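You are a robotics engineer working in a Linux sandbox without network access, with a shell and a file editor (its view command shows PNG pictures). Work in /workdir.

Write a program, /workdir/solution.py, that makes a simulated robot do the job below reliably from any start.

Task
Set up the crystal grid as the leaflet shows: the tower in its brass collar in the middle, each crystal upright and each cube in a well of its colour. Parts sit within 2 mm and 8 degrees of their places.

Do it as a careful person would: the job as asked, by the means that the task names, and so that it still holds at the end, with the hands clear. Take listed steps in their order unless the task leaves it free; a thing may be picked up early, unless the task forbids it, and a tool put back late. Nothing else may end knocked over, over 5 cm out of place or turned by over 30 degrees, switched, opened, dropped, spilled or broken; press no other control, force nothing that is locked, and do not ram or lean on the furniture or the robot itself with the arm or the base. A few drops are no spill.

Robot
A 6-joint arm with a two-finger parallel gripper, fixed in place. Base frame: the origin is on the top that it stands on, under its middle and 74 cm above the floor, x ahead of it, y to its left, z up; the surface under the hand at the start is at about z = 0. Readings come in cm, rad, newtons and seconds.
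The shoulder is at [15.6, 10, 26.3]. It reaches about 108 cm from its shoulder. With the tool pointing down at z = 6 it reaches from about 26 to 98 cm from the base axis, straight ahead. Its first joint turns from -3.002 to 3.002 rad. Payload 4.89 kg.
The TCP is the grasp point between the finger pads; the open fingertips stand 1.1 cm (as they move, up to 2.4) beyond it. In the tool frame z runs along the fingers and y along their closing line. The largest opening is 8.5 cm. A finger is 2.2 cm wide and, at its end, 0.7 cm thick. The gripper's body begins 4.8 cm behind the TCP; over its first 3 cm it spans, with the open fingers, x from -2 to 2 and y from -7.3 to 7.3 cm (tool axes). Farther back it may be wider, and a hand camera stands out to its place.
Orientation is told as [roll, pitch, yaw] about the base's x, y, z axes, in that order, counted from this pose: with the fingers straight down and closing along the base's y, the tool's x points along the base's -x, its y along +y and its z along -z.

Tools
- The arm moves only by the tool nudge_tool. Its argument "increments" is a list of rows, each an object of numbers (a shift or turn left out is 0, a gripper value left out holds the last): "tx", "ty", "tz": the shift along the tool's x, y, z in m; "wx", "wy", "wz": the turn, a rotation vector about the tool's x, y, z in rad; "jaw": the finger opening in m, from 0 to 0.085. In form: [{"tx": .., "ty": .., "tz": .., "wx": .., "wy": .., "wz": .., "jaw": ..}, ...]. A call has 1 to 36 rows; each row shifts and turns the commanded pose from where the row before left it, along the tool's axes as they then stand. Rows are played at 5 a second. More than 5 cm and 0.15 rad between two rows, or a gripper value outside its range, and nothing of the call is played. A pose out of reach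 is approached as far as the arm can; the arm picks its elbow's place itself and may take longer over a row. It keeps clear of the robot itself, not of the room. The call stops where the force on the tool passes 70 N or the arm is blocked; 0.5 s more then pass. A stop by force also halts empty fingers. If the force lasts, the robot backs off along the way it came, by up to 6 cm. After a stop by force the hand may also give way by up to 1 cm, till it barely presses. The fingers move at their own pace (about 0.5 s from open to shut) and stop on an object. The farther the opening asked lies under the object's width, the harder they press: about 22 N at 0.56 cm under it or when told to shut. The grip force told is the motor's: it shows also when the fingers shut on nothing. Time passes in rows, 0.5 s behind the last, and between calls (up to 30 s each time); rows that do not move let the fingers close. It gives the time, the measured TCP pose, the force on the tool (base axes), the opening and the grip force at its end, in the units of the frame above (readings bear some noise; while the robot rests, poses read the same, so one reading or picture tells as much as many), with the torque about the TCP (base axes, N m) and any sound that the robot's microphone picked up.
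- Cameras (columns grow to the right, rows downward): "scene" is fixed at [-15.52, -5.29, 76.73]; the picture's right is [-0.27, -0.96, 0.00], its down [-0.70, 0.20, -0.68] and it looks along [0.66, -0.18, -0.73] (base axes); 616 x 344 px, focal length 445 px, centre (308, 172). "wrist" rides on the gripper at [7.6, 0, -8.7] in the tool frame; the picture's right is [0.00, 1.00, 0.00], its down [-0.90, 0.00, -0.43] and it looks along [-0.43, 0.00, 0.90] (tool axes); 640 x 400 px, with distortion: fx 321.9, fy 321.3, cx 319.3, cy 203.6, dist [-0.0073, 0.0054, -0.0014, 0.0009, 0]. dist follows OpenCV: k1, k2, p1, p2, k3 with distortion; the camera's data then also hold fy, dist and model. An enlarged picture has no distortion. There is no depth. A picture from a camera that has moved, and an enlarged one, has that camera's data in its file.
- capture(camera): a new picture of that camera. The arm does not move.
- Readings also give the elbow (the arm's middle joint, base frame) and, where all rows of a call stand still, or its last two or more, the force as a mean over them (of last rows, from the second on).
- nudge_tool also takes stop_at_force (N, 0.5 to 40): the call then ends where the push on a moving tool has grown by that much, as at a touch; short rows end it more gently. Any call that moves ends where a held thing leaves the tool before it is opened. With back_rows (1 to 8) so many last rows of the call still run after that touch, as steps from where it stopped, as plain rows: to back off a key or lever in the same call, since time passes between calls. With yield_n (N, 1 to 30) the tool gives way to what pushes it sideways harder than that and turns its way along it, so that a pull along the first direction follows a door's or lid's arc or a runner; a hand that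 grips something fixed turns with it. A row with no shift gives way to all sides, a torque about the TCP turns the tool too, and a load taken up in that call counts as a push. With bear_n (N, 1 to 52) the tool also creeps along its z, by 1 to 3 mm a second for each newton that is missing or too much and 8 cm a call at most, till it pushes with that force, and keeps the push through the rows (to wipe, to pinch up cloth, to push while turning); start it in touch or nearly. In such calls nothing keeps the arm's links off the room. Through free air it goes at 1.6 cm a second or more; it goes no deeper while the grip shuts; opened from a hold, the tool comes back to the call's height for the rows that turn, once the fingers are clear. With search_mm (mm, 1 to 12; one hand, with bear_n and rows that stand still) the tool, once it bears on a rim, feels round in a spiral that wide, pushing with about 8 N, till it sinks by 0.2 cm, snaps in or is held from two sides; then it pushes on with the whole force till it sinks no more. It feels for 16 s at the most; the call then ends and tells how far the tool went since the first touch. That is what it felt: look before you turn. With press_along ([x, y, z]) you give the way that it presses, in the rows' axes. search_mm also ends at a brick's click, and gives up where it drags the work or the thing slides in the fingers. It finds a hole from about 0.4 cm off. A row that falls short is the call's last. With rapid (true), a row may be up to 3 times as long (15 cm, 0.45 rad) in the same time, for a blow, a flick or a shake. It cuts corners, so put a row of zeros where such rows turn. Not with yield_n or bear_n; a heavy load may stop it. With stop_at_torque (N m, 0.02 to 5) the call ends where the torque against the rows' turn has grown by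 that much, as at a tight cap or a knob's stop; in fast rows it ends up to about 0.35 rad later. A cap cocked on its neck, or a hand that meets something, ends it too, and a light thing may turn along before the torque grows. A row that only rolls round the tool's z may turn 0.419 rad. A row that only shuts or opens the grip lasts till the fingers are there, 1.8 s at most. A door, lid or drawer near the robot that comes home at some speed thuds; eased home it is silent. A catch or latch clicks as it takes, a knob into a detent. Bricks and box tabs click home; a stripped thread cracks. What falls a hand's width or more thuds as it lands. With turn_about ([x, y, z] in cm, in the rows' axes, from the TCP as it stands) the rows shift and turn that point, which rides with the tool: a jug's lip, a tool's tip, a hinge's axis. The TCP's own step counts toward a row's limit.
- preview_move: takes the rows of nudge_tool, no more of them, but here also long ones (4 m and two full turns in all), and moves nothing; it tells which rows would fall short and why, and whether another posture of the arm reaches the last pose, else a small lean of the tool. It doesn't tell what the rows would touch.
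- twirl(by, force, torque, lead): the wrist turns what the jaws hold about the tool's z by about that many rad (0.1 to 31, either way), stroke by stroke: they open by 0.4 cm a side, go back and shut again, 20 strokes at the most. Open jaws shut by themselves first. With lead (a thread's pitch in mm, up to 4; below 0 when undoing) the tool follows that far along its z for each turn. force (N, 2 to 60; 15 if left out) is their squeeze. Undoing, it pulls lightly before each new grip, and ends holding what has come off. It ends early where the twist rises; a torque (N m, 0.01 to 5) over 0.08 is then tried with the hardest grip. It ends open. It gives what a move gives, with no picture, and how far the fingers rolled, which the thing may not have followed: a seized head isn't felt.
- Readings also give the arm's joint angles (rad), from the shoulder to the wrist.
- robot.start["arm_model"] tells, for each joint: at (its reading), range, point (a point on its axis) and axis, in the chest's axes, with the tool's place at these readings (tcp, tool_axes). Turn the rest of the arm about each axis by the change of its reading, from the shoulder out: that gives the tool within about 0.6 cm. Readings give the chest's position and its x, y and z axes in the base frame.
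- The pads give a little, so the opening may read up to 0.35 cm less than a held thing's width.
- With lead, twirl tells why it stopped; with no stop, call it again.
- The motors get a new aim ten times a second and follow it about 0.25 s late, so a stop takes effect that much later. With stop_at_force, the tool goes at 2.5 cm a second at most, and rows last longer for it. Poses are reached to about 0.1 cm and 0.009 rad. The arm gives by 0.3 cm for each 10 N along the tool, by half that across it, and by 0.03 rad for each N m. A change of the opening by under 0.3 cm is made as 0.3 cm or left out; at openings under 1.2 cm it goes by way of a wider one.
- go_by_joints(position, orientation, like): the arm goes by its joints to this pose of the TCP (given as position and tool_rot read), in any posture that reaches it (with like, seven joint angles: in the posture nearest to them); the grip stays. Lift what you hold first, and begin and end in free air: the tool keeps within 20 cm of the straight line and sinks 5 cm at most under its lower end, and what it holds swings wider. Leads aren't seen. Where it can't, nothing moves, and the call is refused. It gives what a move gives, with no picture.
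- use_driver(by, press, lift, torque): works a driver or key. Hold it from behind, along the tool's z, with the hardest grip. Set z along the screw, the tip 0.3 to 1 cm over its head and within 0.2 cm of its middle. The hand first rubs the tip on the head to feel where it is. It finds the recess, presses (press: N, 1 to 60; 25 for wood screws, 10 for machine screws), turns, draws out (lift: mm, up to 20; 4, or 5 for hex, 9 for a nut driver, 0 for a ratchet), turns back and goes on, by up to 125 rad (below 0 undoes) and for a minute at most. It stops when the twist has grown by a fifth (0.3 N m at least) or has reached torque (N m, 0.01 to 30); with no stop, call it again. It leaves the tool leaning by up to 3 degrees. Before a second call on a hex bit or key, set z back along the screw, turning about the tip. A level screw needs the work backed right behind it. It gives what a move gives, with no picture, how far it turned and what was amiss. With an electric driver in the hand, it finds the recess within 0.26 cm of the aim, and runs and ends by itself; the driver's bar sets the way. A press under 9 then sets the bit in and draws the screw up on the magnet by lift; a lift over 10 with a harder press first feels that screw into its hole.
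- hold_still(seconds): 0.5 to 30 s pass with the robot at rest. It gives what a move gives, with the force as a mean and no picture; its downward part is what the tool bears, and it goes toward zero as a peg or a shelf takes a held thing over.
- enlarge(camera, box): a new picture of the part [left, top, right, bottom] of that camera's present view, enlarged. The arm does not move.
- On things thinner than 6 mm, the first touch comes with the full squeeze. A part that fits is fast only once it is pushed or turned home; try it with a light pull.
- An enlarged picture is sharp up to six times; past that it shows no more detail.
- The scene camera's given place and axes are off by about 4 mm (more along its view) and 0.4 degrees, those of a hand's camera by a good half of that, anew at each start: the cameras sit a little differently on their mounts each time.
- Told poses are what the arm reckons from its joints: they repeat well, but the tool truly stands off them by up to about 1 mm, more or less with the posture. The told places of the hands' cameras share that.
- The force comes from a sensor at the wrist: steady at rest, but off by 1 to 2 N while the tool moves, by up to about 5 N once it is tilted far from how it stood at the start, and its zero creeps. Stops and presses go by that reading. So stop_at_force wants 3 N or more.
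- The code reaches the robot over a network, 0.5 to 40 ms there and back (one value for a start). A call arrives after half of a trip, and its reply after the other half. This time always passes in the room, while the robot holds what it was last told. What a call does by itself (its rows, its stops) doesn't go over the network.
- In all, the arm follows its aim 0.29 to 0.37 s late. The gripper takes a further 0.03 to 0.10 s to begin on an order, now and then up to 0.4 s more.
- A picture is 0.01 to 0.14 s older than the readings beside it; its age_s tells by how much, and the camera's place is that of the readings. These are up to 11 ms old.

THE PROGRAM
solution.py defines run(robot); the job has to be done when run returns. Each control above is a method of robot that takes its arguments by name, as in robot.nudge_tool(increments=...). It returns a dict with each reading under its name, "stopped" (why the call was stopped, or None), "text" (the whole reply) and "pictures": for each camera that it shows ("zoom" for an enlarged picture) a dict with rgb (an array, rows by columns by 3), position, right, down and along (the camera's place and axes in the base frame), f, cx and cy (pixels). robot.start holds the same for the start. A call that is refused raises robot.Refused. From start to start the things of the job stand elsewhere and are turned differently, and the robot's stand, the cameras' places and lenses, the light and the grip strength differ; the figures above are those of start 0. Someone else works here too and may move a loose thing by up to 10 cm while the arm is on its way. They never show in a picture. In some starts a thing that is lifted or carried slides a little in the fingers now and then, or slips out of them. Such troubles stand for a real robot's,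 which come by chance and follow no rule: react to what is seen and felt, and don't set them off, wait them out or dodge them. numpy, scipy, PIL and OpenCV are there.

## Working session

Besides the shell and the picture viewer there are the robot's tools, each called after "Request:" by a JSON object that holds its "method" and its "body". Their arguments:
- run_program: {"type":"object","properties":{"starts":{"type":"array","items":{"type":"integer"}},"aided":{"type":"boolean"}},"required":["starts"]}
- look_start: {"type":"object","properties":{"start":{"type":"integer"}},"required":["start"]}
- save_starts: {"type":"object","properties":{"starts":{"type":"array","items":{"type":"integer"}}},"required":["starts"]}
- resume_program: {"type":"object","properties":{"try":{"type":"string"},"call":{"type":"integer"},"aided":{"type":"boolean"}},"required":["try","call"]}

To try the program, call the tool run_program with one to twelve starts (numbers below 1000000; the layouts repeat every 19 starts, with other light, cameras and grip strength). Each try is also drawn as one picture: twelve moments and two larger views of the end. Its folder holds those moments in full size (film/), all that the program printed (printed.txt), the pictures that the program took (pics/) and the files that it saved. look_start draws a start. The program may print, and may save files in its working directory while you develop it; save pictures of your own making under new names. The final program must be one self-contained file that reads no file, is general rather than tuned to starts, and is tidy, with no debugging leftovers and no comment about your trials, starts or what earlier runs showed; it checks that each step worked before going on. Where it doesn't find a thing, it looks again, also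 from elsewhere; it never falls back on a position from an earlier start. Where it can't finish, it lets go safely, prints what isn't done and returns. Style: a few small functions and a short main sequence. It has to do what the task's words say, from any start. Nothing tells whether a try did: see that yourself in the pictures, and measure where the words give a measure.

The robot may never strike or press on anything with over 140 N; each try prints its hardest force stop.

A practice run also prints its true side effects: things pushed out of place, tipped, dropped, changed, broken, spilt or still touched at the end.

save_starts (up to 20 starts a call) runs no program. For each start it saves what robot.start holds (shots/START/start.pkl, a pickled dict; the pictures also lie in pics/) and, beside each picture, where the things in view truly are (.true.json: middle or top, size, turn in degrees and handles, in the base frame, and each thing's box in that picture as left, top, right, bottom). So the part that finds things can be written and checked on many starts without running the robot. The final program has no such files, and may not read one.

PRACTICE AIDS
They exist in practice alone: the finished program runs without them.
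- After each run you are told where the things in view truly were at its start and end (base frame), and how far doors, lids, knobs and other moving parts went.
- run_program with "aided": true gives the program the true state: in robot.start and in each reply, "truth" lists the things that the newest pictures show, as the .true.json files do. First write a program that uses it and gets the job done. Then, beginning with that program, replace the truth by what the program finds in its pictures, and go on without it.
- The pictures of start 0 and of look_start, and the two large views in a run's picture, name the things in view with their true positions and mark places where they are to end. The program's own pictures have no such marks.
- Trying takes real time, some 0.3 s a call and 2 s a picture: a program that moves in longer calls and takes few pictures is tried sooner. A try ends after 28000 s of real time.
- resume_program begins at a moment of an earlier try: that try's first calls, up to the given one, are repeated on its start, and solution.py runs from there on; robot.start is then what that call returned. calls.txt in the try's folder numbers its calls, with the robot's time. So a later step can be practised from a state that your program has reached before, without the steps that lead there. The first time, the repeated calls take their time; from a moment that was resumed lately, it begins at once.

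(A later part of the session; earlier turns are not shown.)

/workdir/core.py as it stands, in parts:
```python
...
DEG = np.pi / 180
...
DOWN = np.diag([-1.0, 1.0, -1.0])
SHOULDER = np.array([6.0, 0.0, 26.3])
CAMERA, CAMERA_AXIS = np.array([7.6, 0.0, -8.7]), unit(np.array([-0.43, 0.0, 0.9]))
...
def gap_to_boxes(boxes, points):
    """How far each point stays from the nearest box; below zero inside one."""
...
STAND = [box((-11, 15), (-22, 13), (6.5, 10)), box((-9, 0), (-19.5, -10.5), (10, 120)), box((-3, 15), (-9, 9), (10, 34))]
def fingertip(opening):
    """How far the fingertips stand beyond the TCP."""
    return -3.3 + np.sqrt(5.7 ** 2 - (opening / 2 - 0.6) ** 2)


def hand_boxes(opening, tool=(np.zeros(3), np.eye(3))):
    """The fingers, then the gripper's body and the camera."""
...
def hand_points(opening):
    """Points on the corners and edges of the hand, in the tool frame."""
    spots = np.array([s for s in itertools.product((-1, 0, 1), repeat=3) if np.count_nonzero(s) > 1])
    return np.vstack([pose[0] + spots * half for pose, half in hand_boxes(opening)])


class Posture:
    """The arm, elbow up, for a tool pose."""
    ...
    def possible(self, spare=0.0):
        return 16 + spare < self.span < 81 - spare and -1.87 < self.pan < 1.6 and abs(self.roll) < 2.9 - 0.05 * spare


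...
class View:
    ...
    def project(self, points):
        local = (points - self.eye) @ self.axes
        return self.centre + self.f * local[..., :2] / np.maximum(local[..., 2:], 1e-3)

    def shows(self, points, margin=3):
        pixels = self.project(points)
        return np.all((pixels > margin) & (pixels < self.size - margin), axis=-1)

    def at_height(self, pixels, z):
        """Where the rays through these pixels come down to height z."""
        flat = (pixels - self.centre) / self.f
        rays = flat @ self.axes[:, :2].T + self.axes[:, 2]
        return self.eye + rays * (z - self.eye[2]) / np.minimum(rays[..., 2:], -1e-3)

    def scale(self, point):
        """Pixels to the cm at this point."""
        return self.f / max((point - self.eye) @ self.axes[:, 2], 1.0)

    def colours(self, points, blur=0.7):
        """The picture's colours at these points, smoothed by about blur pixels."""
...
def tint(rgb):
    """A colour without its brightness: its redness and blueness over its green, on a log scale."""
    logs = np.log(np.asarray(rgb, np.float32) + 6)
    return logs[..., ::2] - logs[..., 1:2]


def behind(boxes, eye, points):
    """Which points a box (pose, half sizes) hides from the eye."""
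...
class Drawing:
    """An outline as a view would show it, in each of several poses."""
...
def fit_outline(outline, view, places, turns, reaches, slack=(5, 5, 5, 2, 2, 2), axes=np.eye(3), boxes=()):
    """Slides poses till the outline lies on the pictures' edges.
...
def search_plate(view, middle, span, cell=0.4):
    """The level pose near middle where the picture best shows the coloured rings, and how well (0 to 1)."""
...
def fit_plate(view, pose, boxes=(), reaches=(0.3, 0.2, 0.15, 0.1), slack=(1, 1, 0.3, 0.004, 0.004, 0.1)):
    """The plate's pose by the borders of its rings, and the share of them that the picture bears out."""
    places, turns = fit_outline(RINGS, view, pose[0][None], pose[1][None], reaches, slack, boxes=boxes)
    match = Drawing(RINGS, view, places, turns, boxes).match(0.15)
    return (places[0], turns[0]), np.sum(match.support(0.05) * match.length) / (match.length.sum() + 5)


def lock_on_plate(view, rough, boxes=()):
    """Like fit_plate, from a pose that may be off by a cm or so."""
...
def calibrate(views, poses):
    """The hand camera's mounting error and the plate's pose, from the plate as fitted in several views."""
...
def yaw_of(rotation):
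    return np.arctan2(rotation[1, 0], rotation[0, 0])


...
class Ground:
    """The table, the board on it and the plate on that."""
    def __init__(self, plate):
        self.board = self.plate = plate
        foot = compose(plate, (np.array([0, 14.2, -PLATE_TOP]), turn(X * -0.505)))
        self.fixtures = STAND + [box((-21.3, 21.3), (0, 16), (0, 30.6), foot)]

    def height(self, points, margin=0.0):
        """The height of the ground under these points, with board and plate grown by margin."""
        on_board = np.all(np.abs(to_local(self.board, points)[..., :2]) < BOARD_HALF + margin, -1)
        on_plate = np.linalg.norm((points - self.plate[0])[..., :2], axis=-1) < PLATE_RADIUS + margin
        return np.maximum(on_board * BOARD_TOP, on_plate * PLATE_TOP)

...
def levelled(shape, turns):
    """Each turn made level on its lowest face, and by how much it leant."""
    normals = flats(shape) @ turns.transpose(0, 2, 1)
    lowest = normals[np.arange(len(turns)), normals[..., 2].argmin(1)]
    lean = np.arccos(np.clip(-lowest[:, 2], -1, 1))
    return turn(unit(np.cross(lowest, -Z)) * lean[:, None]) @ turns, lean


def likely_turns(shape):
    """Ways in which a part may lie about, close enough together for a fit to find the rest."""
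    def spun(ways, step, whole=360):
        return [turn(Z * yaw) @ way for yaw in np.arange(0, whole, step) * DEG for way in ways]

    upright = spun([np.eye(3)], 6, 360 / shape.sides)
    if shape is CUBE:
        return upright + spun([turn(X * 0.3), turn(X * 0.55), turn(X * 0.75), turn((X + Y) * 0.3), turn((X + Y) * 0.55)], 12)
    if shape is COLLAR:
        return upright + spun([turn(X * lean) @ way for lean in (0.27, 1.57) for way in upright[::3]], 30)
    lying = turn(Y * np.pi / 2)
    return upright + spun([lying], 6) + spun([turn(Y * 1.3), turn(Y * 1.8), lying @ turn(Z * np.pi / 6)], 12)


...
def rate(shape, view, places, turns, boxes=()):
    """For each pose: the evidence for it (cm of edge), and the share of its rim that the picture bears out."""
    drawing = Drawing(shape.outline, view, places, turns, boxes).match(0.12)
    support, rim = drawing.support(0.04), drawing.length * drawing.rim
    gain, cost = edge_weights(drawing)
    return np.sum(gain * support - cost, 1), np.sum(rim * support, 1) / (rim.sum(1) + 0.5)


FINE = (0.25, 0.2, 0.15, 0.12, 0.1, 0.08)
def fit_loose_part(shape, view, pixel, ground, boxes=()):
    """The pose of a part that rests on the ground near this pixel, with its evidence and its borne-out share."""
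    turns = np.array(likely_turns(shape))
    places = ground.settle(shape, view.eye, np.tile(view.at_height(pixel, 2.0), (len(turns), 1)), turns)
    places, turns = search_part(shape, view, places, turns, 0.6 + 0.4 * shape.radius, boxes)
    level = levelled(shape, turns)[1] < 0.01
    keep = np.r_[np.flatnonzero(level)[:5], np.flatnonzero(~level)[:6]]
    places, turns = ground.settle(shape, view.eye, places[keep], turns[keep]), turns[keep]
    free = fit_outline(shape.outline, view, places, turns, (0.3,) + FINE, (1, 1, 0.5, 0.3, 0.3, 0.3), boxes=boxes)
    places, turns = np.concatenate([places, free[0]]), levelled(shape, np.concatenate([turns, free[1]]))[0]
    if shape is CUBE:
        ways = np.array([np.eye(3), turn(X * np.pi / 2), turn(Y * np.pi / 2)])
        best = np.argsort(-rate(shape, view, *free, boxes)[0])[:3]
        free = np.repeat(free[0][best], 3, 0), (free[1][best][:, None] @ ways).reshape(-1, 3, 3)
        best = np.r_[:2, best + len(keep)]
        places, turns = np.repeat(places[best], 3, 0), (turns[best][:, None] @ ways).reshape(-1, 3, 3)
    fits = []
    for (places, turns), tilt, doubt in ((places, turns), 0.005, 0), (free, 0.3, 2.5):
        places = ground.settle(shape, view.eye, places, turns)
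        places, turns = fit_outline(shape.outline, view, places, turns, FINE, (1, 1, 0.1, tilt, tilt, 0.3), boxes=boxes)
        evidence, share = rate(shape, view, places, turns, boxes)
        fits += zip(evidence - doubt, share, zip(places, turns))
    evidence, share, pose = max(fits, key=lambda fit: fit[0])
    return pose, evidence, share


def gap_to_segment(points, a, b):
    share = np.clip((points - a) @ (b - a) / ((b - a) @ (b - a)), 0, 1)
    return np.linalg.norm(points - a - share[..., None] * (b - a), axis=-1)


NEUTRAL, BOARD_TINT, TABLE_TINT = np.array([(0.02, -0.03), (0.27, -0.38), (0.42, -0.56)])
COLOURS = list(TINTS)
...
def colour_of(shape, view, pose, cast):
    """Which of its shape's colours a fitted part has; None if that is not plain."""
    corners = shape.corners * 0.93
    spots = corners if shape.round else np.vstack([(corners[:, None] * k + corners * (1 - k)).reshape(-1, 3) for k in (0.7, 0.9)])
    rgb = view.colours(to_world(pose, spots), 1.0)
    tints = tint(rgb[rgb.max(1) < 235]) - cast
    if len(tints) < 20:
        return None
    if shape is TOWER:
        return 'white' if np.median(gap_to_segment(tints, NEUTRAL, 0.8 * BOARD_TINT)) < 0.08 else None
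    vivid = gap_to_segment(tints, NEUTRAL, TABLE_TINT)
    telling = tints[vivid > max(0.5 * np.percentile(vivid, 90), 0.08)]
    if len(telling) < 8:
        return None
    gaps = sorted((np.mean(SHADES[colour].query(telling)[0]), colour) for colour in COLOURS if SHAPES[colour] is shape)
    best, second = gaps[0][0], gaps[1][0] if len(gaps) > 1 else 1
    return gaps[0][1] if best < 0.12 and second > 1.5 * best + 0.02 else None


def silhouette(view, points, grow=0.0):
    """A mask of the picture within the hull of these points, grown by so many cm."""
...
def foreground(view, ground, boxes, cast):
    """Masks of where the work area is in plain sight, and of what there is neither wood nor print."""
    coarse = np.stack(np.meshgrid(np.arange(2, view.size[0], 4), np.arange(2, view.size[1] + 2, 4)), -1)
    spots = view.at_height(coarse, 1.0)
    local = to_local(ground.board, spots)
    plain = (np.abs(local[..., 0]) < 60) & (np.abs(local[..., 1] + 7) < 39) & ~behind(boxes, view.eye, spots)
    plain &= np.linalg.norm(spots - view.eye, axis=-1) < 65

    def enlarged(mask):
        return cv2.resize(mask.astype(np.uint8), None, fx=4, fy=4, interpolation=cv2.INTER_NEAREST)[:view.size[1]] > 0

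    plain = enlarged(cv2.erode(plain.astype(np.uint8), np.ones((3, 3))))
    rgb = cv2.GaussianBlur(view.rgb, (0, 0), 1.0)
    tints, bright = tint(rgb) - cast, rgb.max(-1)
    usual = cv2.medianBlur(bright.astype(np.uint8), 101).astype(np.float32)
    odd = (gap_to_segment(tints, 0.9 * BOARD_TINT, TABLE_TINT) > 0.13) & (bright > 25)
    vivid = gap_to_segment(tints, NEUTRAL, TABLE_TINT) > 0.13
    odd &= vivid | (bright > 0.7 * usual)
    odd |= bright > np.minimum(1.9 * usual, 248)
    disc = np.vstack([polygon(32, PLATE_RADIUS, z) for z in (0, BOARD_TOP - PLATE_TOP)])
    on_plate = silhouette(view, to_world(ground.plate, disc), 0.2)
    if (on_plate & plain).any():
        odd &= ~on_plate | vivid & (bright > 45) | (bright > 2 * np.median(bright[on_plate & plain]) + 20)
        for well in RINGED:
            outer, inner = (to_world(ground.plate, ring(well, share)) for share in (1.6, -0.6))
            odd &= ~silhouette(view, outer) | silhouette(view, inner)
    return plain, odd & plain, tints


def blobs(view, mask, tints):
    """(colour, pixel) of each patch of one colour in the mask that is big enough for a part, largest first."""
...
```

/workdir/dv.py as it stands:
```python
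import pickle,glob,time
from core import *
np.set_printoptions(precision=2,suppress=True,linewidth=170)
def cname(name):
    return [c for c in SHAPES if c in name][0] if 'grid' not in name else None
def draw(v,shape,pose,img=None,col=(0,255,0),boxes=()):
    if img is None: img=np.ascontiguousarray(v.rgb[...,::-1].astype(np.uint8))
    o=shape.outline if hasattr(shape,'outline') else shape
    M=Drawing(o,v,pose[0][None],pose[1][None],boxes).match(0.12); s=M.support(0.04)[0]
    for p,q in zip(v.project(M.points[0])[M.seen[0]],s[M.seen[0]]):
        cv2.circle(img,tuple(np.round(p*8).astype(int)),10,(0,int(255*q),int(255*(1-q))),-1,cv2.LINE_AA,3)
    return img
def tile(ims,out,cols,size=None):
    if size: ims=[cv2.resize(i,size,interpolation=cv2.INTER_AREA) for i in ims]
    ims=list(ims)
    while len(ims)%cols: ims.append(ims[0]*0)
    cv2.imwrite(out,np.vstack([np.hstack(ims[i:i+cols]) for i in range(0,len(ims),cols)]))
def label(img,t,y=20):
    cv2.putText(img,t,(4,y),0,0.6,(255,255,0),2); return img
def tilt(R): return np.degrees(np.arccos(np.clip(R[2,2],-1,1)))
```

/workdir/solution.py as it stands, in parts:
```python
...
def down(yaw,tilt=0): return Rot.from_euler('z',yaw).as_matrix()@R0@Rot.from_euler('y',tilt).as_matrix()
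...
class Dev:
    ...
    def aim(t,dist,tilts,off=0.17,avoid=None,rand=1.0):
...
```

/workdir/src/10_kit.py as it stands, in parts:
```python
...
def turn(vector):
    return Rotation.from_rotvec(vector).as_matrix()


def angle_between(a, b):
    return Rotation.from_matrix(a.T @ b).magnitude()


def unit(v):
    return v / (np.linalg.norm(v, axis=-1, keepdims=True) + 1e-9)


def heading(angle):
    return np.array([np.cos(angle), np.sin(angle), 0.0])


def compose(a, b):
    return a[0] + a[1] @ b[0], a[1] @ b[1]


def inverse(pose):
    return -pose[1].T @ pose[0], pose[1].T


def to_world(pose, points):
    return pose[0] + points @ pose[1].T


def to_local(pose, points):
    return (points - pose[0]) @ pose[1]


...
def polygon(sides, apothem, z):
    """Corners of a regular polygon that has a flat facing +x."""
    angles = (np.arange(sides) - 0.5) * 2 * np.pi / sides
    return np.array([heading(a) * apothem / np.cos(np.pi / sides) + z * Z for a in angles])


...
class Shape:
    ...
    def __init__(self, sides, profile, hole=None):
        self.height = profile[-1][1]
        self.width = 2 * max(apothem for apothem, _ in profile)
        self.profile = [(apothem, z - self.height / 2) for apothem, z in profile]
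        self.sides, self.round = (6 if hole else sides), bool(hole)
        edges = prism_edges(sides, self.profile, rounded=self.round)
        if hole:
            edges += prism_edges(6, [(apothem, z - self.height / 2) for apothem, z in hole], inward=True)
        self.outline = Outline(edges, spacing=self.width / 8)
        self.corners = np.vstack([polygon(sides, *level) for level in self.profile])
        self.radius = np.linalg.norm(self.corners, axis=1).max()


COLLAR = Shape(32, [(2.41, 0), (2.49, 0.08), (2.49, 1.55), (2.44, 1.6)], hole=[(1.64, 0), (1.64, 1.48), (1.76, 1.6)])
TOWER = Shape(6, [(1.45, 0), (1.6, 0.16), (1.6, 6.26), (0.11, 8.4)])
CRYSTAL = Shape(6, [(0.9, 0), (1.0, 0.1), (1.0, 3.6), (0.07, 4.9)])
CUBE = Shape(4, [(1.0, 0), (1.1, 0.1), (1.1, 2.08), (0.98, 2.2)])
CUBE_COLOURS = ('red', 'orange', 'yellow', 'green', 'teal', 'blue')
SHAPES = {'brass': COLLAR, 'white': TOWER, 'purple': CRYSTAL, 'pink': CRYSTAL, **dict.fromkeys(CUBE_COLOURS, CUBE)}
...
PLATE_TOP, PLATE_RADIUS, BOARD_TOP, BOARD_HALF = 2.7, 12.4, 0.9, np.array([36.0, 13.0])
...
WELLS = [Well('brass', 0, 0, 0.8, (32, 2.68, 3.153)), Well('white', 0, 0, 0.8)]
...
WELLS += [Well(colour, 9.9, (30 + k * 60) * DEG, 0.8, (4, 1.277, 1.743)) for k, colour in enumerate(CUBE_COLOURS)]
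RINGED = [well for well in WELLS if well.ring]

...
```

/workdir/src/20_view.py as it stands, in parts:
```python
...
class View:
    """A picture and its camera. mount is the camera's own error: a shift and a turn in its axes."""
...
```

View /workdir/view/a.png

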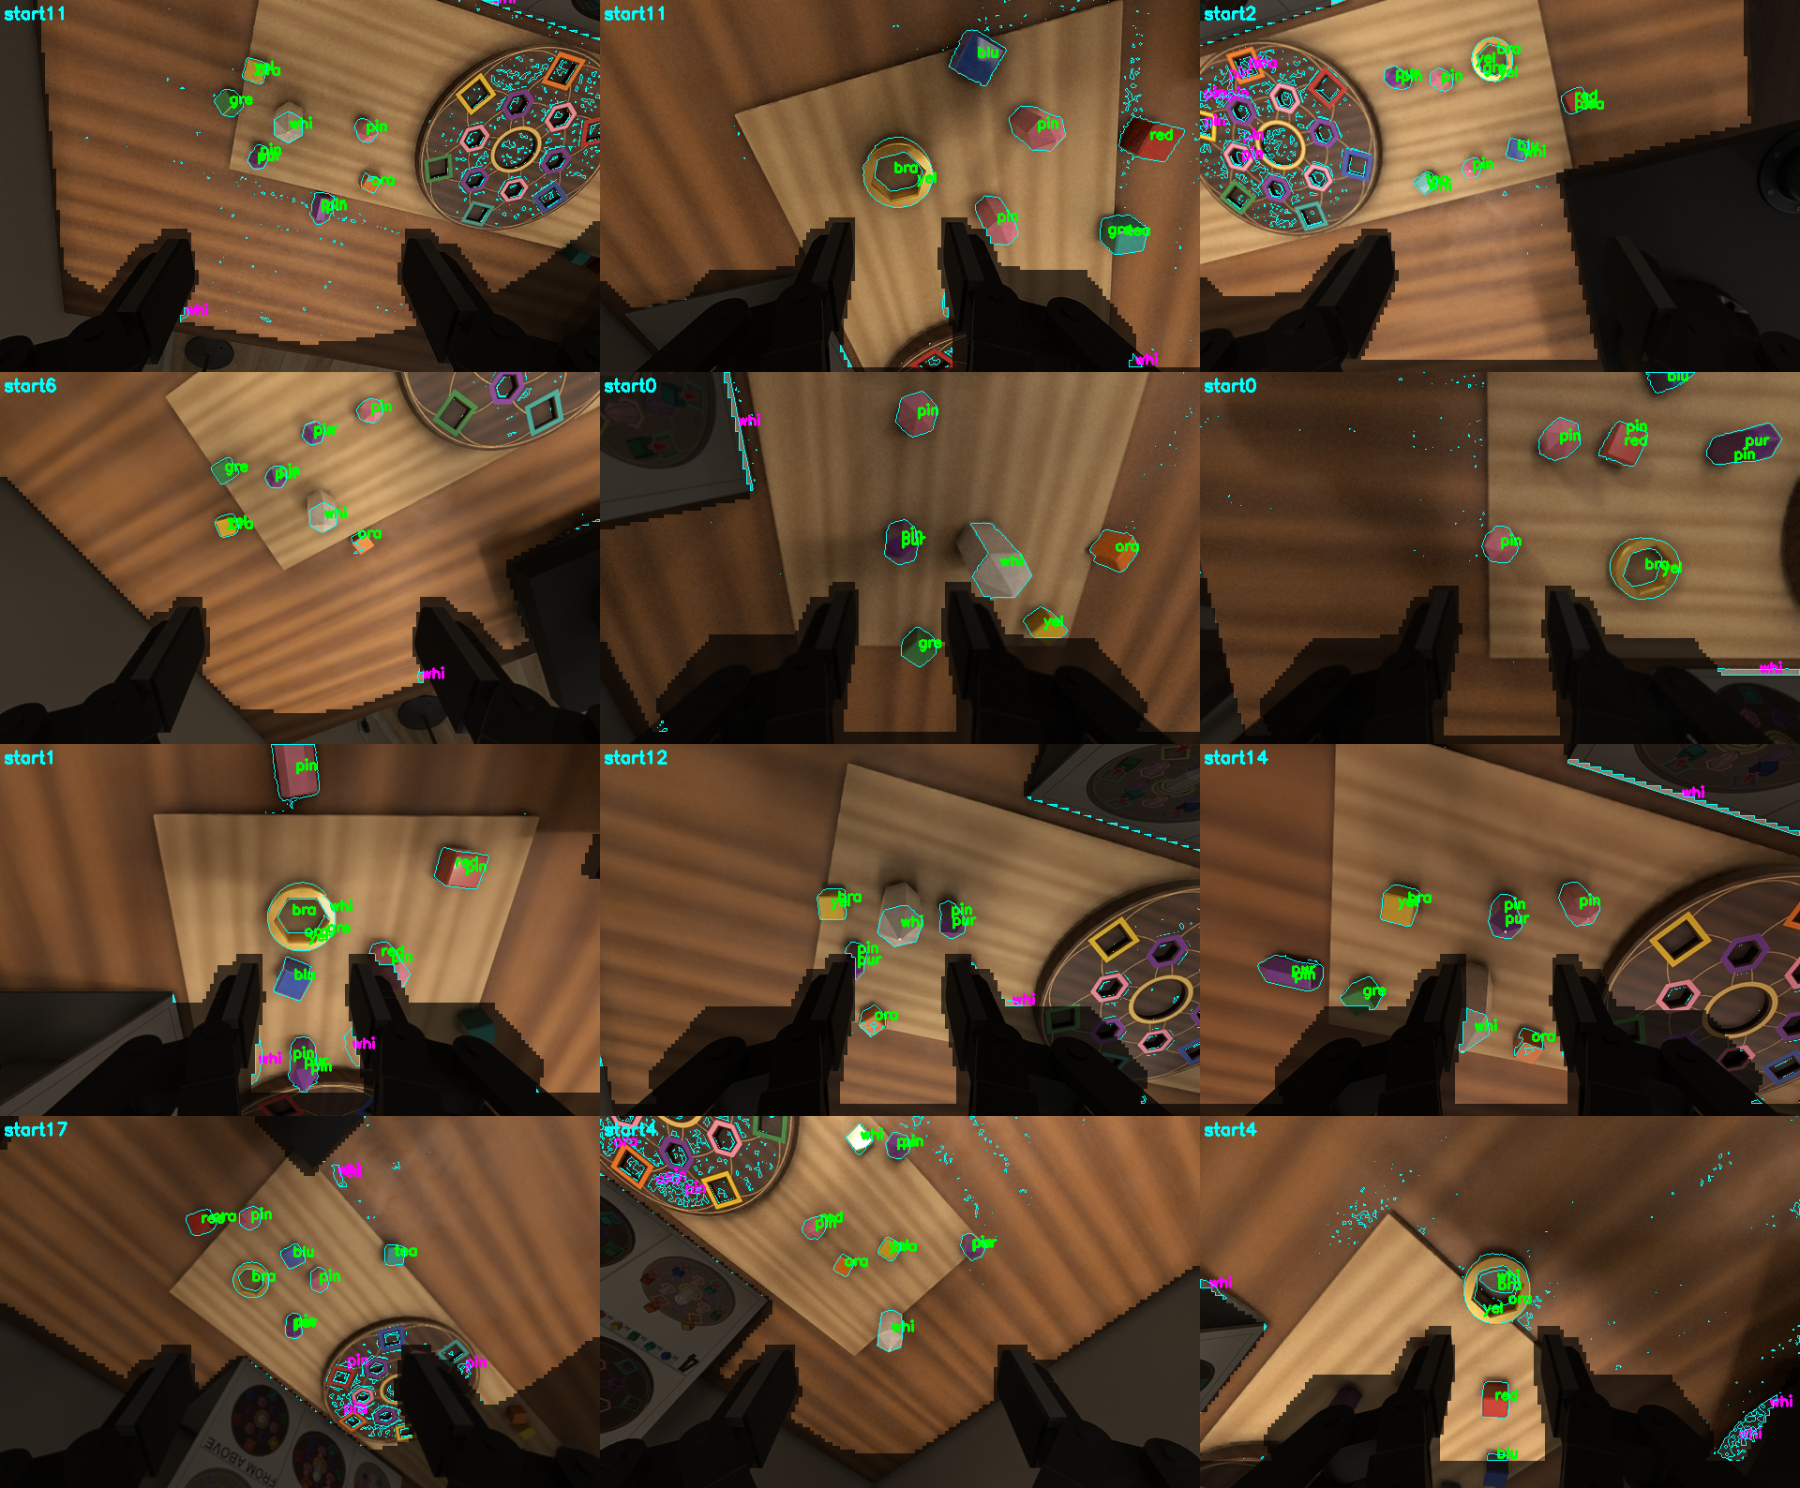

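```bash
cd /workdir; grep -h -i -m6 "short" runs/004_start11/printed.txt | cut -c1-500; grep -h -i -m2 "in reach" runs/004_start11/printed.txt | cut -c1-300
cat > t_mount.py <<'E'
from dv import *
for s in range(19):
    r=pickle.load(open(f'shots/{s}/start.pkl','rb')); T=np.array(r['position']),Rotation.from_euler('xyz',r['tool_rot']).as_matrix()@DOWN
    p=r['pictures']['wrist']; v=View(p); c=compose(inverse(T),v.told); P=Posture(T); q=r['joint angles']
    sp,sc=search_plate(View(r['pictures']['scene']),(45,0),75,0.5)
    print(s,T[0],c[0],c[1][:,2],p['f'],p['rgb'].shape[:2],'%.2f %.2f | %.2f %.2f'%(P.pan,q[0],P.roll,q[6]),'plate',sp[0][:2],round(yaw_of(sp[1])/DEG),'%.2f'%sc,to_local(sp,T[0]).round())
E
python3 t_mount.py
```

```text
17 -24 2.7 {'q1': -1.67, 'q2': 0.36, 'q3': 2.84, 'D': 12.76, 'q6': 2.25, 'q5': 1.57, 'rho': 26.4} would fall short: row 2, 3 (row 2: the arm would meet the robot's body; short by 0.9 cm and 0.0 rad; no clear posture reaches the last pose from here; it does with the to
4 -27 2.7 {'q1': -2.16, 'q2': 0.36, 'q3': 2.82, 'D': 13.54, 'q6': 2.55, 'q5': 1.57, 'rho': 27.07} would fall short: row 1, 2, 3 (row 1: joint 6 at its end (1 is at the shoulder); short by 2.5 cm and 0.297 rad; no clear posture reaches the last pose from here; it does 
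7 -27 2.7 {'q1': -2.05, 'q2': 0.36, 'q3': 2.82, 'D': 13.47, 'q6': 2.66, 'q5': 1.57, 'rho': 27.02} would fall short: row 1, 2, 3 (row 1: joint 6 at its end (1 is at the shoulder); short by 1.7 cm and 0.227 rad; no clear posture reaches the last pose from here; it does 
10 -27 2.7 {'q1': -1.94, 'q2': 0.36, 'q3': 2.81, 'D': 13.79, 'q6': 2.78, 'q5': 1.57, 'rho': 27.29} would fall short: row 1, 2, 3 (row 1: joint 6 at its end (1 is at the shoulder); short by 1.0 cm and 0.157 rad; no clear posture reaches the last pose from here; it does 
13 -27 2.7 {'q1': -1.82, 'q2': 0.36, 'q3': 2.79, 'D': 14.48, 'q6': 2.89, 'q5': 1.57, 'rho': 27.89} would fall short: row 1, 2, 3 (row 1: joint 6 at its end (1 is at the shoulder); short by 0.5 cm and 0.07 rad; another posture of the arm reaches the last pose)
17 -27 2.7 {'q1': -1.66, 'q2': 0.36, 'q3': 2.76, 'D': 15.9, 'q6': 2.67, 'q5': 1.57, 'rho': 29.15} would fall short: row 1, 2, 3 (row 1: joint 6 at its end (1 is at the shoulder); short by 1.2 cm and 0.314 rad; another posture of the arm reaches the last pose)
21 -24 2.7 {'q1': -1.51, 'q2': 0.36, 'q3': 2.78, 'D': 14.94, 'q6': 1.96, 'q5': 1.57, 'rho': 28.3} every row is in reach
21 -27 2.7 {'q1': -1.51, 'q2': 0.36, 'q3': 2.71, 'D': 17.84, 'q6': 2.32, 'q5': 1.57, 'rho': 30.89} every row is in reach
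0 [ 53.52 -27.1   29.14] [ 7.56  0.07 -8.72] [-0.43 -0.    0.9 ] 321.9 (400, 640) -0.77 -0.76 | -0.77 -0.76 plate [ 49.5 -34. ] 180 0.99 [-4. -7. 26.]
1 [ 12.   -47.61  29.3 ] [ 7.48 -0.02 -8.76] [-0.43 -0.    0.9 ] 321.9 (400, 640) -1.73 -1.73 | -1.73 -1.73 plate [ 48.5 -34. ] 180 0.99 [36. 14. 27.]
2 [ 28.42 -38.68  30.37] [ 7.61 -0.06 -8.72] [-0.43  0.    0.9 ] 321.9 (400, 640) -1.35 -1.35 | -1.35 -1.35 plate [ 48.  -34.5] 180 0.98 [20.  4. 28.]
3 [62.19 -1.35 32.11] [ 7.57 -0.06 -8.72] [-0.43 -0.    0.9 ] 321.9 (400, 640) -0.26 -0.27 | -0.26 -0.27 plate [ 45.5 -38.5] 180 0.94 [-17. -37.  29.]
4 [52.07 15.44 29.43] [ 7.62  0.01 -8.75] [-0.43  0.    0.9 ] 321.9 (400, 640) 0.04 0.04 | 0.04 0.04 plate [59. 10.] -136 0.89 [ 1. -9. 27.]
5 [50.61 -9.1  34.28] [ 7.65  0.03 -8.76] [-0.43  0.    0.9 ] 321.9 (400, 640) -0.50 -0.50 | -0.50 -0.50 plate [ 49. -34.] 180 0.99 [ -2. -25.  32.]
6 [ 47.46 -32.71  31.22] [ 7.55  0.07 -8.75] [-0.43  0.    0.9 ] 321.9 (400, 640) -0.92 -0.93 | -0.92 -0.92 plate [38.5  5. ] -92 0.95 [37. 10. 29.]
7 [ 16.51 -50.4   29.49] [ 7.47  0.02 -8.75] [-0.43  0.    0.9 ] 321.9 (400, 640) -1.63 -1.63 | -1.63 -1.63 plate [ 49.5 -34.5] 180 0.99 [33. 16. 27.]
8 [ 49.97 -20.09  34.87] [ 7.58  0.06 -8.77] [-0.43  0.    0.9 ] 321.9 (400, 640) -0.71 -0.71 | -0.71 -0.71 plate [ 44.5 -39. ] 180 0.99 [ -5. -19.  32.]
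9 [ 58.91 -22.76  34.06] [ 7.62  0.04 -8.74] [-0.43 -0.    0.9 ] 321.9 (400, 640) -0.64 -0.64 | -0.65 -0.65 plate [46.5 -7.5] -136 0.95 [ 2. 20. 31.]
10 [52.21 25.11 28.51] [ 7.59  0.04 -8.75] [-0.43 -0.    0.9 ] 321.9 (400, 640) 0.24 0.24 | 0.24 0.24 plate [53. -4.] -136 0.94 [-20. -21.  26.]
11 [ 31.66 -46.13  32.62] [ 7.6   0.07 -8.77] [-0.43 -0.    0.9 ] 321.9 (400, 640) -1.32 -1.32 | -1.32 -1.32 plate [ 43.5 -38. ] 180 0.98 [12.  8. 30.]
12 [ 23.25 -52.4   27.18] [ 7.53  0.06 -8.76] [-0.43  0.    0.9 ] 321.9 (400, 640) -1.50 -1.50 | -1.50 -1.50 plate [ 48.5 -34.5] 180 0.96 [25. 18. 24.]
13 [ 27.39 -39.51  27.8 ] [ 7.51 -0.04 -8.75] [-0.43 -0.    0.9 ] 321.9 (400, 640) -1.38 -1.38 | -1.38 -1.38 plate [ 39.  -16.5] -92 0.97 [ 23. -11.  25.]
14 [58.63 -8.39 25.86] [ 7.56  0.08 -8.75] [-0.43 -0.    0.9 ] 321.9 (400, 640) -0.41 -0.41 | -0.41 -0.41 plate [ 43.5 -38.5] 180 0.97 [-15. -30.  23.]
15 [47.08  7.04 35.98] [ 7.53 -0.04 -8.74] [-0.43  0.    0.9 ] 321.9 (400, 640) -0.16 -0.16 | -0.16 -0.16 plate [ 49. -34.] 180 0.90 [  2. -41.  33.]
16 [38.4  34.96 32.61] [ 7.55  0.05 -8.77] [-0.43  0.    0.9 ] 321.9 (400, 640) 0.54 0.54 | 0.54 0.54 plate [39.5 14. ] -44 0.99 [-15.  14.  30.]
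17 [ 23.18 -43.64  29.65] [ 7.59 -0.04 -8.75] [-0.43  0.    0.9 ] 321.9 (400, 640) -1.49 -1.49 | -1.49 -1.49 plate [ 49.5 -34. ] 180 0.98 [26. 10. 27.]
18 [38.86 35.35 31.91] [ 7.6   0.06 -8.75] [-0.43 -0.    0.9 ] 321.9 (400, 640) 0.54 0.54 | 0.54 0.54 plate [31.5 23. ] -44 0.98 [-3. 14. 29.]
```

```bash
cd /workdir; python3 - <<'E'
s=open('/workdir/src/40_parts.py').read()
s=s.replace("(np.array([0, 14.2, -PLATE_TOP]), turn(X * -0.505))","(np.array([0, 14.1, -PLATE_TOP]), turn(X * -0.505))")
s=s.replace("""    spots = view.at_height(coarse, 1.0)
""","""    spots = view.at_height(coarse, 0.1)
""")
s=s.replace("""    usual = cv2.medianBlur(bright.astype(np.uint8), 101).astype(np.float32)
""","""    filled = np.where(plain, bright, np.median(bright[plain]) if plain.any() else 0)
    usual = cv2.medianBlur(filled.astype(np.uint8), 101).astype(np.float32)
""")
s=s.replace("""    vivid = gap_to_segment(tints, NEUTRAL, TABLE_TINT) > 0.13
    odd &= vivid | (bright > 0.7 * usual)
""","""    vivid = gap_to_segment(tints, NEUTRAL, TABLE_TINT)
    odd &= (vivid > 0.16) | (bright > 0.75 * usual)
""")
s=s.replace("odd &= ~on_plate | vivid & (bright > 45) |","odd &= ~on_plate | (vivid > 0.26) & (bright > 35) |")
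s=s.replace("""    corners = shape.corners * 0.93
    spots = corners if shape.round else np.vstack([(corners[:, None] * k + corners * (1 - k)).reshape(-1, 3) for k in (0.7, 0.9)])
""","""    if shape is COLLAR:
        return 'brass'
    corners = shape.corners * 0.93
    spots = np.vstack([(corners[:, None] * k + corners * (1 - k)).reshape(-1, 3) for k in (0.7, 0.9)])
""")
s=s.replace("""        places, turns = fit_outline(shape.outline, view, places, turns, FINE, (1, 1, 0.1, tilt, tilt, 0.3), boxes=boxes)
""","""        sunk = 0.8 if ground.height(places[0]) == PLATE_TOP else 0.1
        places, turns = fit_outline(shape.outline, view, places, turns, FINE, (1, 1, sunk, tilt, tilt, 0.3), boxes=boxes)
""")
s=s.replace('''def gap_to_segment''','''def best_fit(shape, view, starts, slack, axes=np.eye(3), boxes=()):
    """Fits a part from each of a few likely poses, the likeliest first; gives the best as fit_loose_part does."""
    places, turns = fit_outline(shape.outline, view, *map(np.array, zip(*starts)), FINE, slack, axes, boxes)
    evidence, share = rate(shape, view, places, turns, boxes)
    best = np.argmax(evidence - 0.3 * (np.arange(len(starts)) > 0))
    return (places[best], turns[best]), evidence[best], share[best]


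def gap_to_segment''')
open('/workdir/src/40_parts.py','w').write(s)
s=open('/workdir/src/10_kit.py').read()
s=s.replace("""        self.radius = np.linalg.norm(self.corners, axis=1).max()
""","""        self.radius = np.linalg.norm(self.corners, axis=1).max()
        self.half = np.array([self.width, self.width, self.height]) / 2
        apothems, heights = np.transpose(self.profile)
        levels = np.linspace(heights[0], heights[-1], round(self.height / 0.55) + 1)
        rims = [polygon(min(sides, 12), np.interp(z, heights, apothems), z) for z in levels]
        self.skin = np.vstack(rims + [(rim + np.roll(rim, 1, 0)) / 2 for rim in rims] + [levels[[0, -1], None] * Z])
""")
open('/workdir/src/10_kit.py','w').write(s)
E
cat > src/50_world.py <<'E'


# ---------------------------------------------------------------- what stands where

class Part:
    def __init__(self, colour, pose):
        self.colour, self.shape, self.pose = colour, SHAPES[colour], pose
        self.well = None
        self.failures = 0

    def box(self):
        return self.pose, self.shape.half

    def corners(self):
        return to_world(self.pose, self.shape.corners)


class World:
    def __init__(self, plate):
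        self.ground = Ground(plate)
        self.parts = []

    def loose(self, colours=COLOURS):
        return [part for part in self.parts if part.well is None and part.colour in colours]

    def seated_in(self, well):
        return next((part for part in self.parts if part.well is well), None)

    def missing(self):
        """The colours of which a part is not accounted for."""
        have = [part.colour for part in self.parts]
        return {colour for colour in COLOURS if have.count(colour) < STOCK[colour]}

    def add(self, new, just_seen=()):
        """Takes in a part that was seen; it replaces one in the same place, or one of its colour too many."""
        def distance(part):
            return np.linalg.norm(part.pose[0] - new.pose[0])

        stale = [part for part in self.parts if distance(part) < 1.5]
        alike = [part for part in self.parts if part.colour == new.colour and part not in stale]
        if len(alike) >= STOCK[new.colour]:
            stale.append(min(alike, key=lambda part: (part in just_seen, part.well is not None, distance(part))))
        new.failures = max([part.failures for part in stale], default=0)
        self.parts = [part for part in self.parts if part not in stale] + [new]

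    def seat(self, well):
        """The pose of a part that sits in this well."""
        place, rotation = compose(self.ground.plate, well.pose)
        collar = self.seated_in(WELLS[0])
        if well.colour == 'white' and collar:
            place, rotation = np.r_[collar.pose[0][:2], place[2]], turn(Z * yaw_of(collar.pose[1]))
        return place + Z * (SHAPES[well.colour].height / 2 - well.depth), rotation

    def clearance(self, tools, opening, but=None, load=None):
        """The least room round the hand and wrist, and round a load (shape, pose in the hand), in these tool poses."""
        places, turns = map(np.array, zip(*tools))
        back = turns.transpose(0, 2, 1)
        own, boxes = hand_points(opening), hand_boxes(opening)
        fingers = own[:, 2] > fingertip(opening) - 2
        if load:
            own, boxes = np.vstack([own, to_world(load[1], load[0].corners)]), boxes + [(load[1], load[0].half)]
        points = places[:, None] + own @ back
        above = points[..., 2] - self.ground.height(points, 0.2)
        if not load:
            above[:, fingers] += 0.8
        joints = np.array([Posture(tool).joints for tool in tools])
        gaps = [above.min() - 0.1, gap_to_boxes(self.ground.fixtures, points).min() - 0.5,
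                gap_to_boxes(self.ground.fixtures[:1] + self.ground.fixtures[3:], joints).min() - 7,
                joints[..., 2].min() - 9, 33 - to_local(self.ground.board, points)[..., 1].max(),
                30 - to_local(self.ground.board, joints)[..., 1].max()]
        others = [to_world(part.pose, part.shape.skin) for part in self.parts if part is not but]
        if others:
            local = ((np.vstack(others) - places[:, None]) @ turns).reshape(-1, 3)
            near = local[np.all(np.abs(local - (2, 0, -4)) < (10, 9.5, 15), axis=1)]
            gaps.append(gap_to_boxes(boxes, near).min(initial=2))
        return min(gaps)


def yaw_and_lean(rotation):
    """A tool's turn as a yaw and, before it, a lean (rotation vector) from pointing down."""
    quaternion = Rotation.from_matrix(rotation @ DOWN).as_quat()
    yaw = 2 * np.arctan2(quaternion[2], quaternion[3])
    return yaw, Rotation.from_matrix(turn(Z * -yaw) @ rotation @ DOWN).as_rotvec()


def way_over(start, goal, outermost, level, curved):
    """Tool poses up from start, across with the outermost points at level or higher, and down to goal."""
    (yaw, lean), (goal_yaw, goal_lean) = yaw_and_lean(start[1]), yaw_and_lean(goal[1])
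    first, last = Posture(start), Posture(goal)
    wanted = (last.pan - last.roll) - (first.pan - first.roll)
    spin = wanted + (goal_yaw - yaw - wanted + np.pi) % (2 * np.pi) - np.pi
    shift = goal[0] - start[0]
    count = int(max(np.linalg.norm(shift) / 4.5, np.hypot(spin, np.linalg.norm(goal_lean - lean)) / 0.14)) + 1
    ends = [complex(*(pose[0] - SHOULDER)[:2]) for pose in (start, goal)]
    across = []
    for share in np.linspace(0, 1, count + 1):
        rotation = turn(Z * (yaw + share * spin)) @ turn(lean + share * (goal_lean - lean)) @ DOWN
        place = start[0] + share * shift
        if curved:
            spot = ends[0] * (ends[1] / ends[0]) ** share
            place[:2] = SHOULDER[:2] + (spot.real, spot.imag)
        place[2] = max(place[2], level - (outermost @ rotation[2]).min())
        across.append((place, rotation))
    return straight(start, across[0])[:-1] + across + straight(across[-1], goal)


def straight(start, goal, step=4.5):
    """Tool poses from start (not itself) to goal, no more than a row apart."""
    twist = Rotation.from_matrix(start[1].T @ goal[1]).as_rotvec()
    count = int(np.ceil(max(np.linalg.norm(goal[0] - start[0]) / step, np.linalg.norm(twist) / 0.145) - 1e-6))
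    return [(start[0] + (goal[0] - start[0]) * k / count, start[1] @ turn(twist * k / count)) for k in range(1, count + 1)]


def routes(world, start, goal, opening, load=None):
    """Clear ways from one tool pose to another, the lowest first."""
    outermost = hand_points(opening)
    if load:
        outermost = np.vstack([outermost, to_world(load[1], load[0].corners)])
    lowest = 8.5 if world.seated_in(WELLS[1]) else 11.5
    for level, curved in itertools.product((lowest, 14, 21, 30), (False, True)):
        way = way_over(start, goal, outermost, level, curved)
        flying = [pose for pose in way if min(np.linalg.norm((pose[0] - end[0])[:2]) + 9 * angle_between(pose[1], end[1])
                                              for end in (start, goal)) > 0.01]
        if not all(Posture(pose).possible() for pose in way[1:]):
            continue
        ends = min(world.clearance([pose], opening, load=load) for pose in (start, goal))
        if flying and world.clearance(flying, opening, load=load) < np.clip(ends, 0.5, 1.2):
            continue
        if world.clearance(way, opening) > min(0.2, world.clearance([start], opening) - 0.1):
            yield way
E
cat > src/60_arm.py <<'E'


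# ---------------------------------------------------------------- moving

class Trouble(Exception):
    """A step did not work out; what is known of the parts has to be checked before going on."""


class Arm:
    """Moves the tool by poses in the base frame. aim is the pose last commanded, tool the one measured."""

    def __init__(self, robot):
        self.robot = robot
        self.read(robot.start)
        self.aim, self.opening = self.tool, 8.5

    def read(self, reply):
        self.tool = np.array(reply['position'], float), Rotation.from_euler('xyz', reply['tool_rot']).as_matrix() @ DOWN
        self.width, self.force = reply['grip_width'], np.array(reply['ft_force'], float)

    def rows(self, poses):
        steps = [compose(inverse(a), b) for a, b in zip([self.aim] + poses, poses)]
        return [dict(zip(('tx', 'ty', 'tz', 'wx', 'wy', 'wz'),
                         np.r_[shift / 100, Rotation.from_matrix(twist).as_rotvec()].tolist())) for shift, twist in steps]

    def can_follow(self, poses):
        stride = len(poses) // 36 + 1
        try:
            reply = self.robot.preview_move(increments=self.rows(poses[::-stride][::-1]))
        except self.robot.Refused:
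            return False
        return 'fall short' not in reply['text']

    def follow(self, poses, step=4.9, opening=None, **guard):
        """Goes through the poses. Tells whether it got to the last, without a stop."""
        poses = [pose for a, b in zip([self.aim] + poses, poses) for pose in straight(a, b, step)]
        poses += poses[-1:] or [self.aim]
        stopped = False
        while poses and not stopped:
            rows = self.rows(poses[:36])
            if opening is not None:
                rows[0]['jaw'], self.opening = opening / 100, opening
            reply = self.robot.nudge_tool(increments=rows, **guard)
            self.read(reply)
            self.aim, poses, stopped = poses[:36][-1], poses[36:], bool(reply['stopped'])
        if not stopped and self.is_off(0.2):
            self.read(self.robot.hold_still(seconds=0.5))
        if stopped or self.is_off(0.8):
            self.aim = self.tool
            return False
        if not guard:
            drift = Rotation.from_matrix(self.aim[1].T @ self.tool[1]).as_rotvec()
            self.aim = self.aim[0] + 0.5 * (self.tool[0] - self.aim[0]), self.aim[1] @ turn(0.3 * drift)
        return True

    def is_off(self, by):
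        return np.linalg.norm(self.tool[0] - self.aim[0]) + 5 * angle_between(self.tool[1], self.aim[1]) > by

    def grip(self, opening):
        self.opening = opening
        self.read(self.robot.nudge_tool(increments=[{'jaw': opening / 100}, {'tz': 0.0}]))


def raised(pose, by):
    return pose[0] + Z * by, pose[1]


def backed(tool, by):
    return tool[0] - tool[1][:, 2] * by, tool[1]
E
cat > src/70_plan.py <<'E'


# ---------------------------------------------------------------- choosing grasps

HOVER = 9.0
TILTS = np.array([0, 12, -12, 24, -24, 35, -35, 45, -45, 55, -55]) * DEG
LYING_TILTS = np.array([90, -90, 70, -70, 110, -110, 128, -128]) * DEG


def symmetries(shape):
    """The turns after which a part is as good as before."""
    ups = [np.eye(3)]
    if shape is CUBE:
        ups += [turn(X * np.pi)]
    return [up @ turn(Z * k * 2 * np.pi / shape.sides) for up in ups for k in range(shape.sides)]


def grasp(shape, tilt, skew, foot):
    """The tool in a part's frame: tilted about its closing line, that line skewed from a flat's normal,
    and the fingers ending foot above the part's base."""
    rotation = turn(Z * (skew - np.pi / 2)) @ DOWN @ turn(Y * tilt)
    middle = Z * (foot + 0.8 * max(np.cos(tilt), 0) + 1.1 * abs(np.sin(tilt)) - shape.height / 2)
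    return middle - rotation[:, 2] * (fingertip(shape.width) - 0.8), rotation


def crowding(gap):
    return 4 * max(1.2 - gap, 0) ** 2


class Pick:
    """One way to take a part. facing is which of its like poses it is taken for; hold is the tool in that frame."""

    def __init__(self, world, part, facing, hold, width):
        self.part, self.facing, self.hold, self.width = part, facing, hold, width
        self.cost = np.inf
        tool = self.tool()
        steep = -tool[1][2, 2]
        if steep < 0.55 or (tool[1] @ CAMERA_AXIS)[2] > -0.45:
            return
        tips = to_world(tool, np.array([(x, y, fingertip(width)) for x in (-1.1, 1.1) for y in (-width / 2, width / 2)]))
        short = max(np.max(0.22 + world.ground.height(tips, 0.15) - tips[:, 2]), 0) / steep
        self.hold = backed(hold, short)
        tool = self.tool()
        if short > (1.1 if part.shape.height > 3 else 0.4) or not all(Posture(backed(tool, by)).possible(0.5) for by in (0, HOVER)):
            return
        way = [backed(tool, by) for by in (0, 2, 4.5, HOVER)]
        lifted = world.clearance([raised(tool, by) for by in (0, 2, 5)], width, but=part)
        for room in (1.6, 0.9):
            gap = min(world.clearance(way, width + room, but=part), lifted)
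            cost = crowding(gap) + 2.5 * np.arccos(min(steep, 1)) + 0.7 * (room < 1) + short
            if gap > 0.15 and cost < self.cost:
                self.cost, self.opening = cost, width + room
            if gap > 0.6:
                break

    def tool(self):
        return compose(compose(self.part.pose, (np.zeros(3), self.facing)), self.hold)


def placing_cost(world, part, tool):
    """How awkward it is to set a part down and let go with the tool there; infinite where it can't be done."""
    if tool[1][2, 2] > -0.55 or not all(Posture(pose).possible(0.5) for pose in (tool, raised(tool, 9), backed(tool, 6))):
        return np.inf
    way = [tool, raised(tool, 2), raised(tool, 5), backed(tool, 3), backed(tool, 6)]
    gap = world.clearance(way, part.shape.width + 1, but=part)
    return crowding(gap) + 2.5 * np.arccos(min(-tool[1][2, 2], 1)) if gap > 0.2 else np.inf


def picks(world, part, tilts, skews, foot):
    shape = part.shape
    found = [Pick(world, part, facing, grasp(shape, tilt, skew, foot), shape.width / (1 if shape.round else np.cos(skew)))
             for tilt in tilts for skew in skews for facing in symmetries(shape)]
    return [pick for pick in found if pick.cost < np.inf]


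def swing(a, b):
    """The cost of the time that the hand takes to turn from one pose to another."""
    return 0.25 * abs(Posture(a).roll - Posture(b).roll)


class Plan:
    """Take a part and bring it to goal, which is its seat in well, or a free spot if there is no well."""

    def __init__(self, cost, pick, goal, well=None):
        self.cost, self.pick, self.goal, self.well = cost, pick, goal, well


def plans_for_wells(world, part, wells, tool):
    """Ways to bring a part straight into one of the wells."""
    shape, plans = part.shape, []
    skews = np.array([0, 20, 40]) * DEG if shape.round else [0]
    foot = 3.0 if shape is TOWER else wells[0].depth + 0.25
    for tilts in TILTS[:1], TILTS[1:5], TILTS[5:]:
        costs = {}
        for pick in picks(world, part, tilts, skews, foot):
            for well, k in itertools.product(wells, range(shape.sides)):
                goal = compose(world.seat(well), (np.zeros(3), turn(Z * k * 2 * np.pi / shape.sides)))
                place = compose(goal, pick.hold)
                key = well, k, pick.hold[1].tobytes()
                if key not in costs:
                    costs[key] = placing_cost(world, part, place)
                cost = pick.cost + costs[key] + swing(tool, pick.tool()) + swing(pick.tool(), place)
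                plans += [Plan(cost, pick, goal, well)] * bool(cost < np.inf)
        if plans and min(plan.cost for plan in plans) < 3:
            break
    return plans


def free_spots(world, part, away=0.0):
    """Level places with room round them, well within reach; the handiest first."""
    ground = world.ground
    grid = np.array([(x, y, 0.0) for x in np.arange(-32, 33, 2) for y in np.arange(-30, 9, 2)])
    spots = to_world(ground.board, grid) * (1, 1, 0)
    room = 1.5 + part.shape.radius
    good = (ground.height(spots, room) == ground.height(spots, -room)) & (gap_to_boxes(STAND, spots) > 14)
    good &= np.linalg.norm((spots - ground.plate[0])[:, :2], axis=1) > PLATE_RADIUS + room + 2
    good &= np.abs(np.linalg.norm(spots - SHOULDER * X, axis=1) - 56) < 22
    distance = np.linalg.norm((spots - part.pose[0])[:, :2], axis=1)
    nearest = np.min([np.linalg.norm((spots - other.pose[0])[:, :2], axis=1) for other in world.parts if other is not part]
                     + [np.full(len(spots), 14.0)], axis=0)
    good &= (nearest > 5 + room) & (distance >= away)
    order = np.argsort(np.where(good, 0.25 * distance - nearest, np.inf))[:good.sum()]
    chosen = []
    for spot in spots[order]:
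        if len(chosen) < 4 and all(np.linalg.norm((spot - other)[:2]) > 7 for other in chosen):
            chosen.append(spot + Z * ground.height(spot))
    return chosen


def goals_on(spot, shape, rotation):
    """Poses of a part that rests on a spot, in this attitude but facing any way."""
    level = levelled(shape, rotation[None])[0][0]
    place = spot - Z * (shape.corners @ level[2]).min()
    return [(place, turn(Z * yaw) @ level) for yaw in np.arange(0, 360, 30) * DEG]


def plans_for_spots(world, part, tool, upright, away=0.0):
    """Ways to stand a part on a free spot, or else to lay it there as it lies, its top end toward the robot."""
    shape, plans = part.shape, []
    skews = np.array([0, 30]) * DEG if shape.sides == 6 else [0]
    foot = max(0.4, shape.height / 2 - (2.2 if upright else 1.6))
    options = sorted(picks(world, part, TILTS if upright else np.r_[TILTS, LYING_TILTS], skews, foot), key=lambda pick: pick.cost)
    for rank, spot in enumerate(free_spots(world, part, away)):
        for pick in options[:4]:
            for goal in goals_on(spot, shape, np.eye(3) if upright else part.pose[1] @ pick.facing):
                place = compose(goal, pick.hold)
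                cost = pick.cost + placing_cost(world, part, place) + swing(tool, pick.tool()) + swing(pick.tool(), place)
                cost += 0.3 * rank + 2 * goal[1][:, 2] @ unit(spot * (1, 1, 0))
                plans += [Plan(cost, pick, goal)] * bool(cost < np.inf)
        if len(plans) > 10:
            break
    return plans


def plans_for(world, parts, wells, tool):
    """Ways to get on with filling these wells, the most direct first."""
    def cheapest(plans, limit=np.inf):
        return sorted((plan for plan in plans if plan.cost < limit), key=lambda plan: plan.cost)[:12]

    parts = sorted(parts, key=lambda part: (part.failures, np.linalg.norm(part.pose[0] - world.ground.plate[0])))
    awkward = []
    for part in parts:
        plans = plans_for_wells(world, part, [well for well in wells if well.colour == part.colour], tool)
        awkward += plans
        yield from cheapest(plans, 4)
    for part in parts:
        if abs(part.pose[1][2, 2]) < 0.7:
            yield from cheapest(plans_for_spots(world, part, tool, True))
    yield from cheapest(awkward)
    for upright, part in itertools.product((True, False), parts):
        yield from cheapest(plans_for_spots(world, part, tool, upright, away=6))
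    for part in parts:
        for other in sorted(world.loose(), key=lambda other: np.linalg.norm(other.pose[0] - part.pose[0]))[1:4]:
            for upright in True, False:
                yield from cheapest(plans_for_spots(world, other, tool, upright, away=12))
E
python3 - <<'E'
s=open('/workdir/src/10_kit.py').read()
s=s.replace("RINGED = [","STOCK = {colour: sum(well.colour == colour for well in WELLS) for colour in SHAPES}\nRINGED = [")
open('/workdir/src/10_kit.py','w').write(s)
E
cat > src/80_job.py <<'E'


# ---------------------------------------------------------------- looking

class Job:
    """The robot, and what it knows."""

    def __init__(self, robot):
        self.robot, self.arm, self.world = robot, Arm(robot), None
        self.lens = View(robot.start['pictures']['wrist'])
        self.mount, self.cast = np.zeros(6), np.zeros(2)
        self.load = None
        self.eyes = []

    def picture(self, corners=None):
        corners = np.r_[0, 0, self.lens.size] if corners is None else corners
        reply = self.robot.enlarge(camera='wrist', box=[int(c) for c in corners])
        return View(reply['pictures']['zoom'], self.mount)

    def close_up(self, view, point, radius):
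        """An enlarged picture round a point of a whole one."""
        size, ratio = self.lens.size, self.lens.f / view.f
        half = np.minimum(np.array([1.6, 1]) * max(radius * view.scale(point) * ratio, size[1] / 12), size / 2)
        middle = np.clip(self.lens.centre + (view.project(point) - view.centre) * ratio, half, size - half)
        return self.picture(np.r_[middle - half, middle + half].round())

    def screens(self, parts=()):
        """The boxes that hide things from the hand's camera."""
        load = [(compose(self.arm.tool, self.load[1]), self.load[0].half)] if self.load else []
        fingers = hand_boxes(self.arm.width, self.arm.tool)[:-3]
        return self.world.ground.fixtures + fingers + load + [part.box() for part in parts]

    def route(self, goal, opening=None):
        opening = max(self.arm.width, opening or 0)
        ways = routes(self.world, self.arm.aim, goal, opening, self.load)
        return next((way for way in itertools.islice(ways, 4) if self.arm.can_follow(way + [goal])), None)

    def travel(self, goal, opening=None):
        way = self.route(goal, opening)
        if way is None or not self.arm.follow(way, opening=opening):
            raise Trouble('the hand did not get where it was to go')


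def look_at(job, point, distance, tilts=(0.2, 0), yaws=np.arange(0, 360, 15) * DEG):
    """Brings the hand's camera to face a point, from a side where it has not been lately."""
    sight = turn(Y * 0.17) @ CAMERA_AXIS
    options = []
    for yaw, (rank, tilt) in itertools.product(yaws, enumerate(tilts)):
        rotation = turn(Z * yaw) @ DOWN @ turn(Y * -tilt)
        eye = point - rotation @ sight * distance
        tool = eye - rotation @ CAMERA, rotation
        if Posture(tool).possible(2):
            cost = 4 * swing(job.arm.aim, tool) + 0.02 * np.linalg.norm(tool[0] - job.arm.aim[0]) + rank
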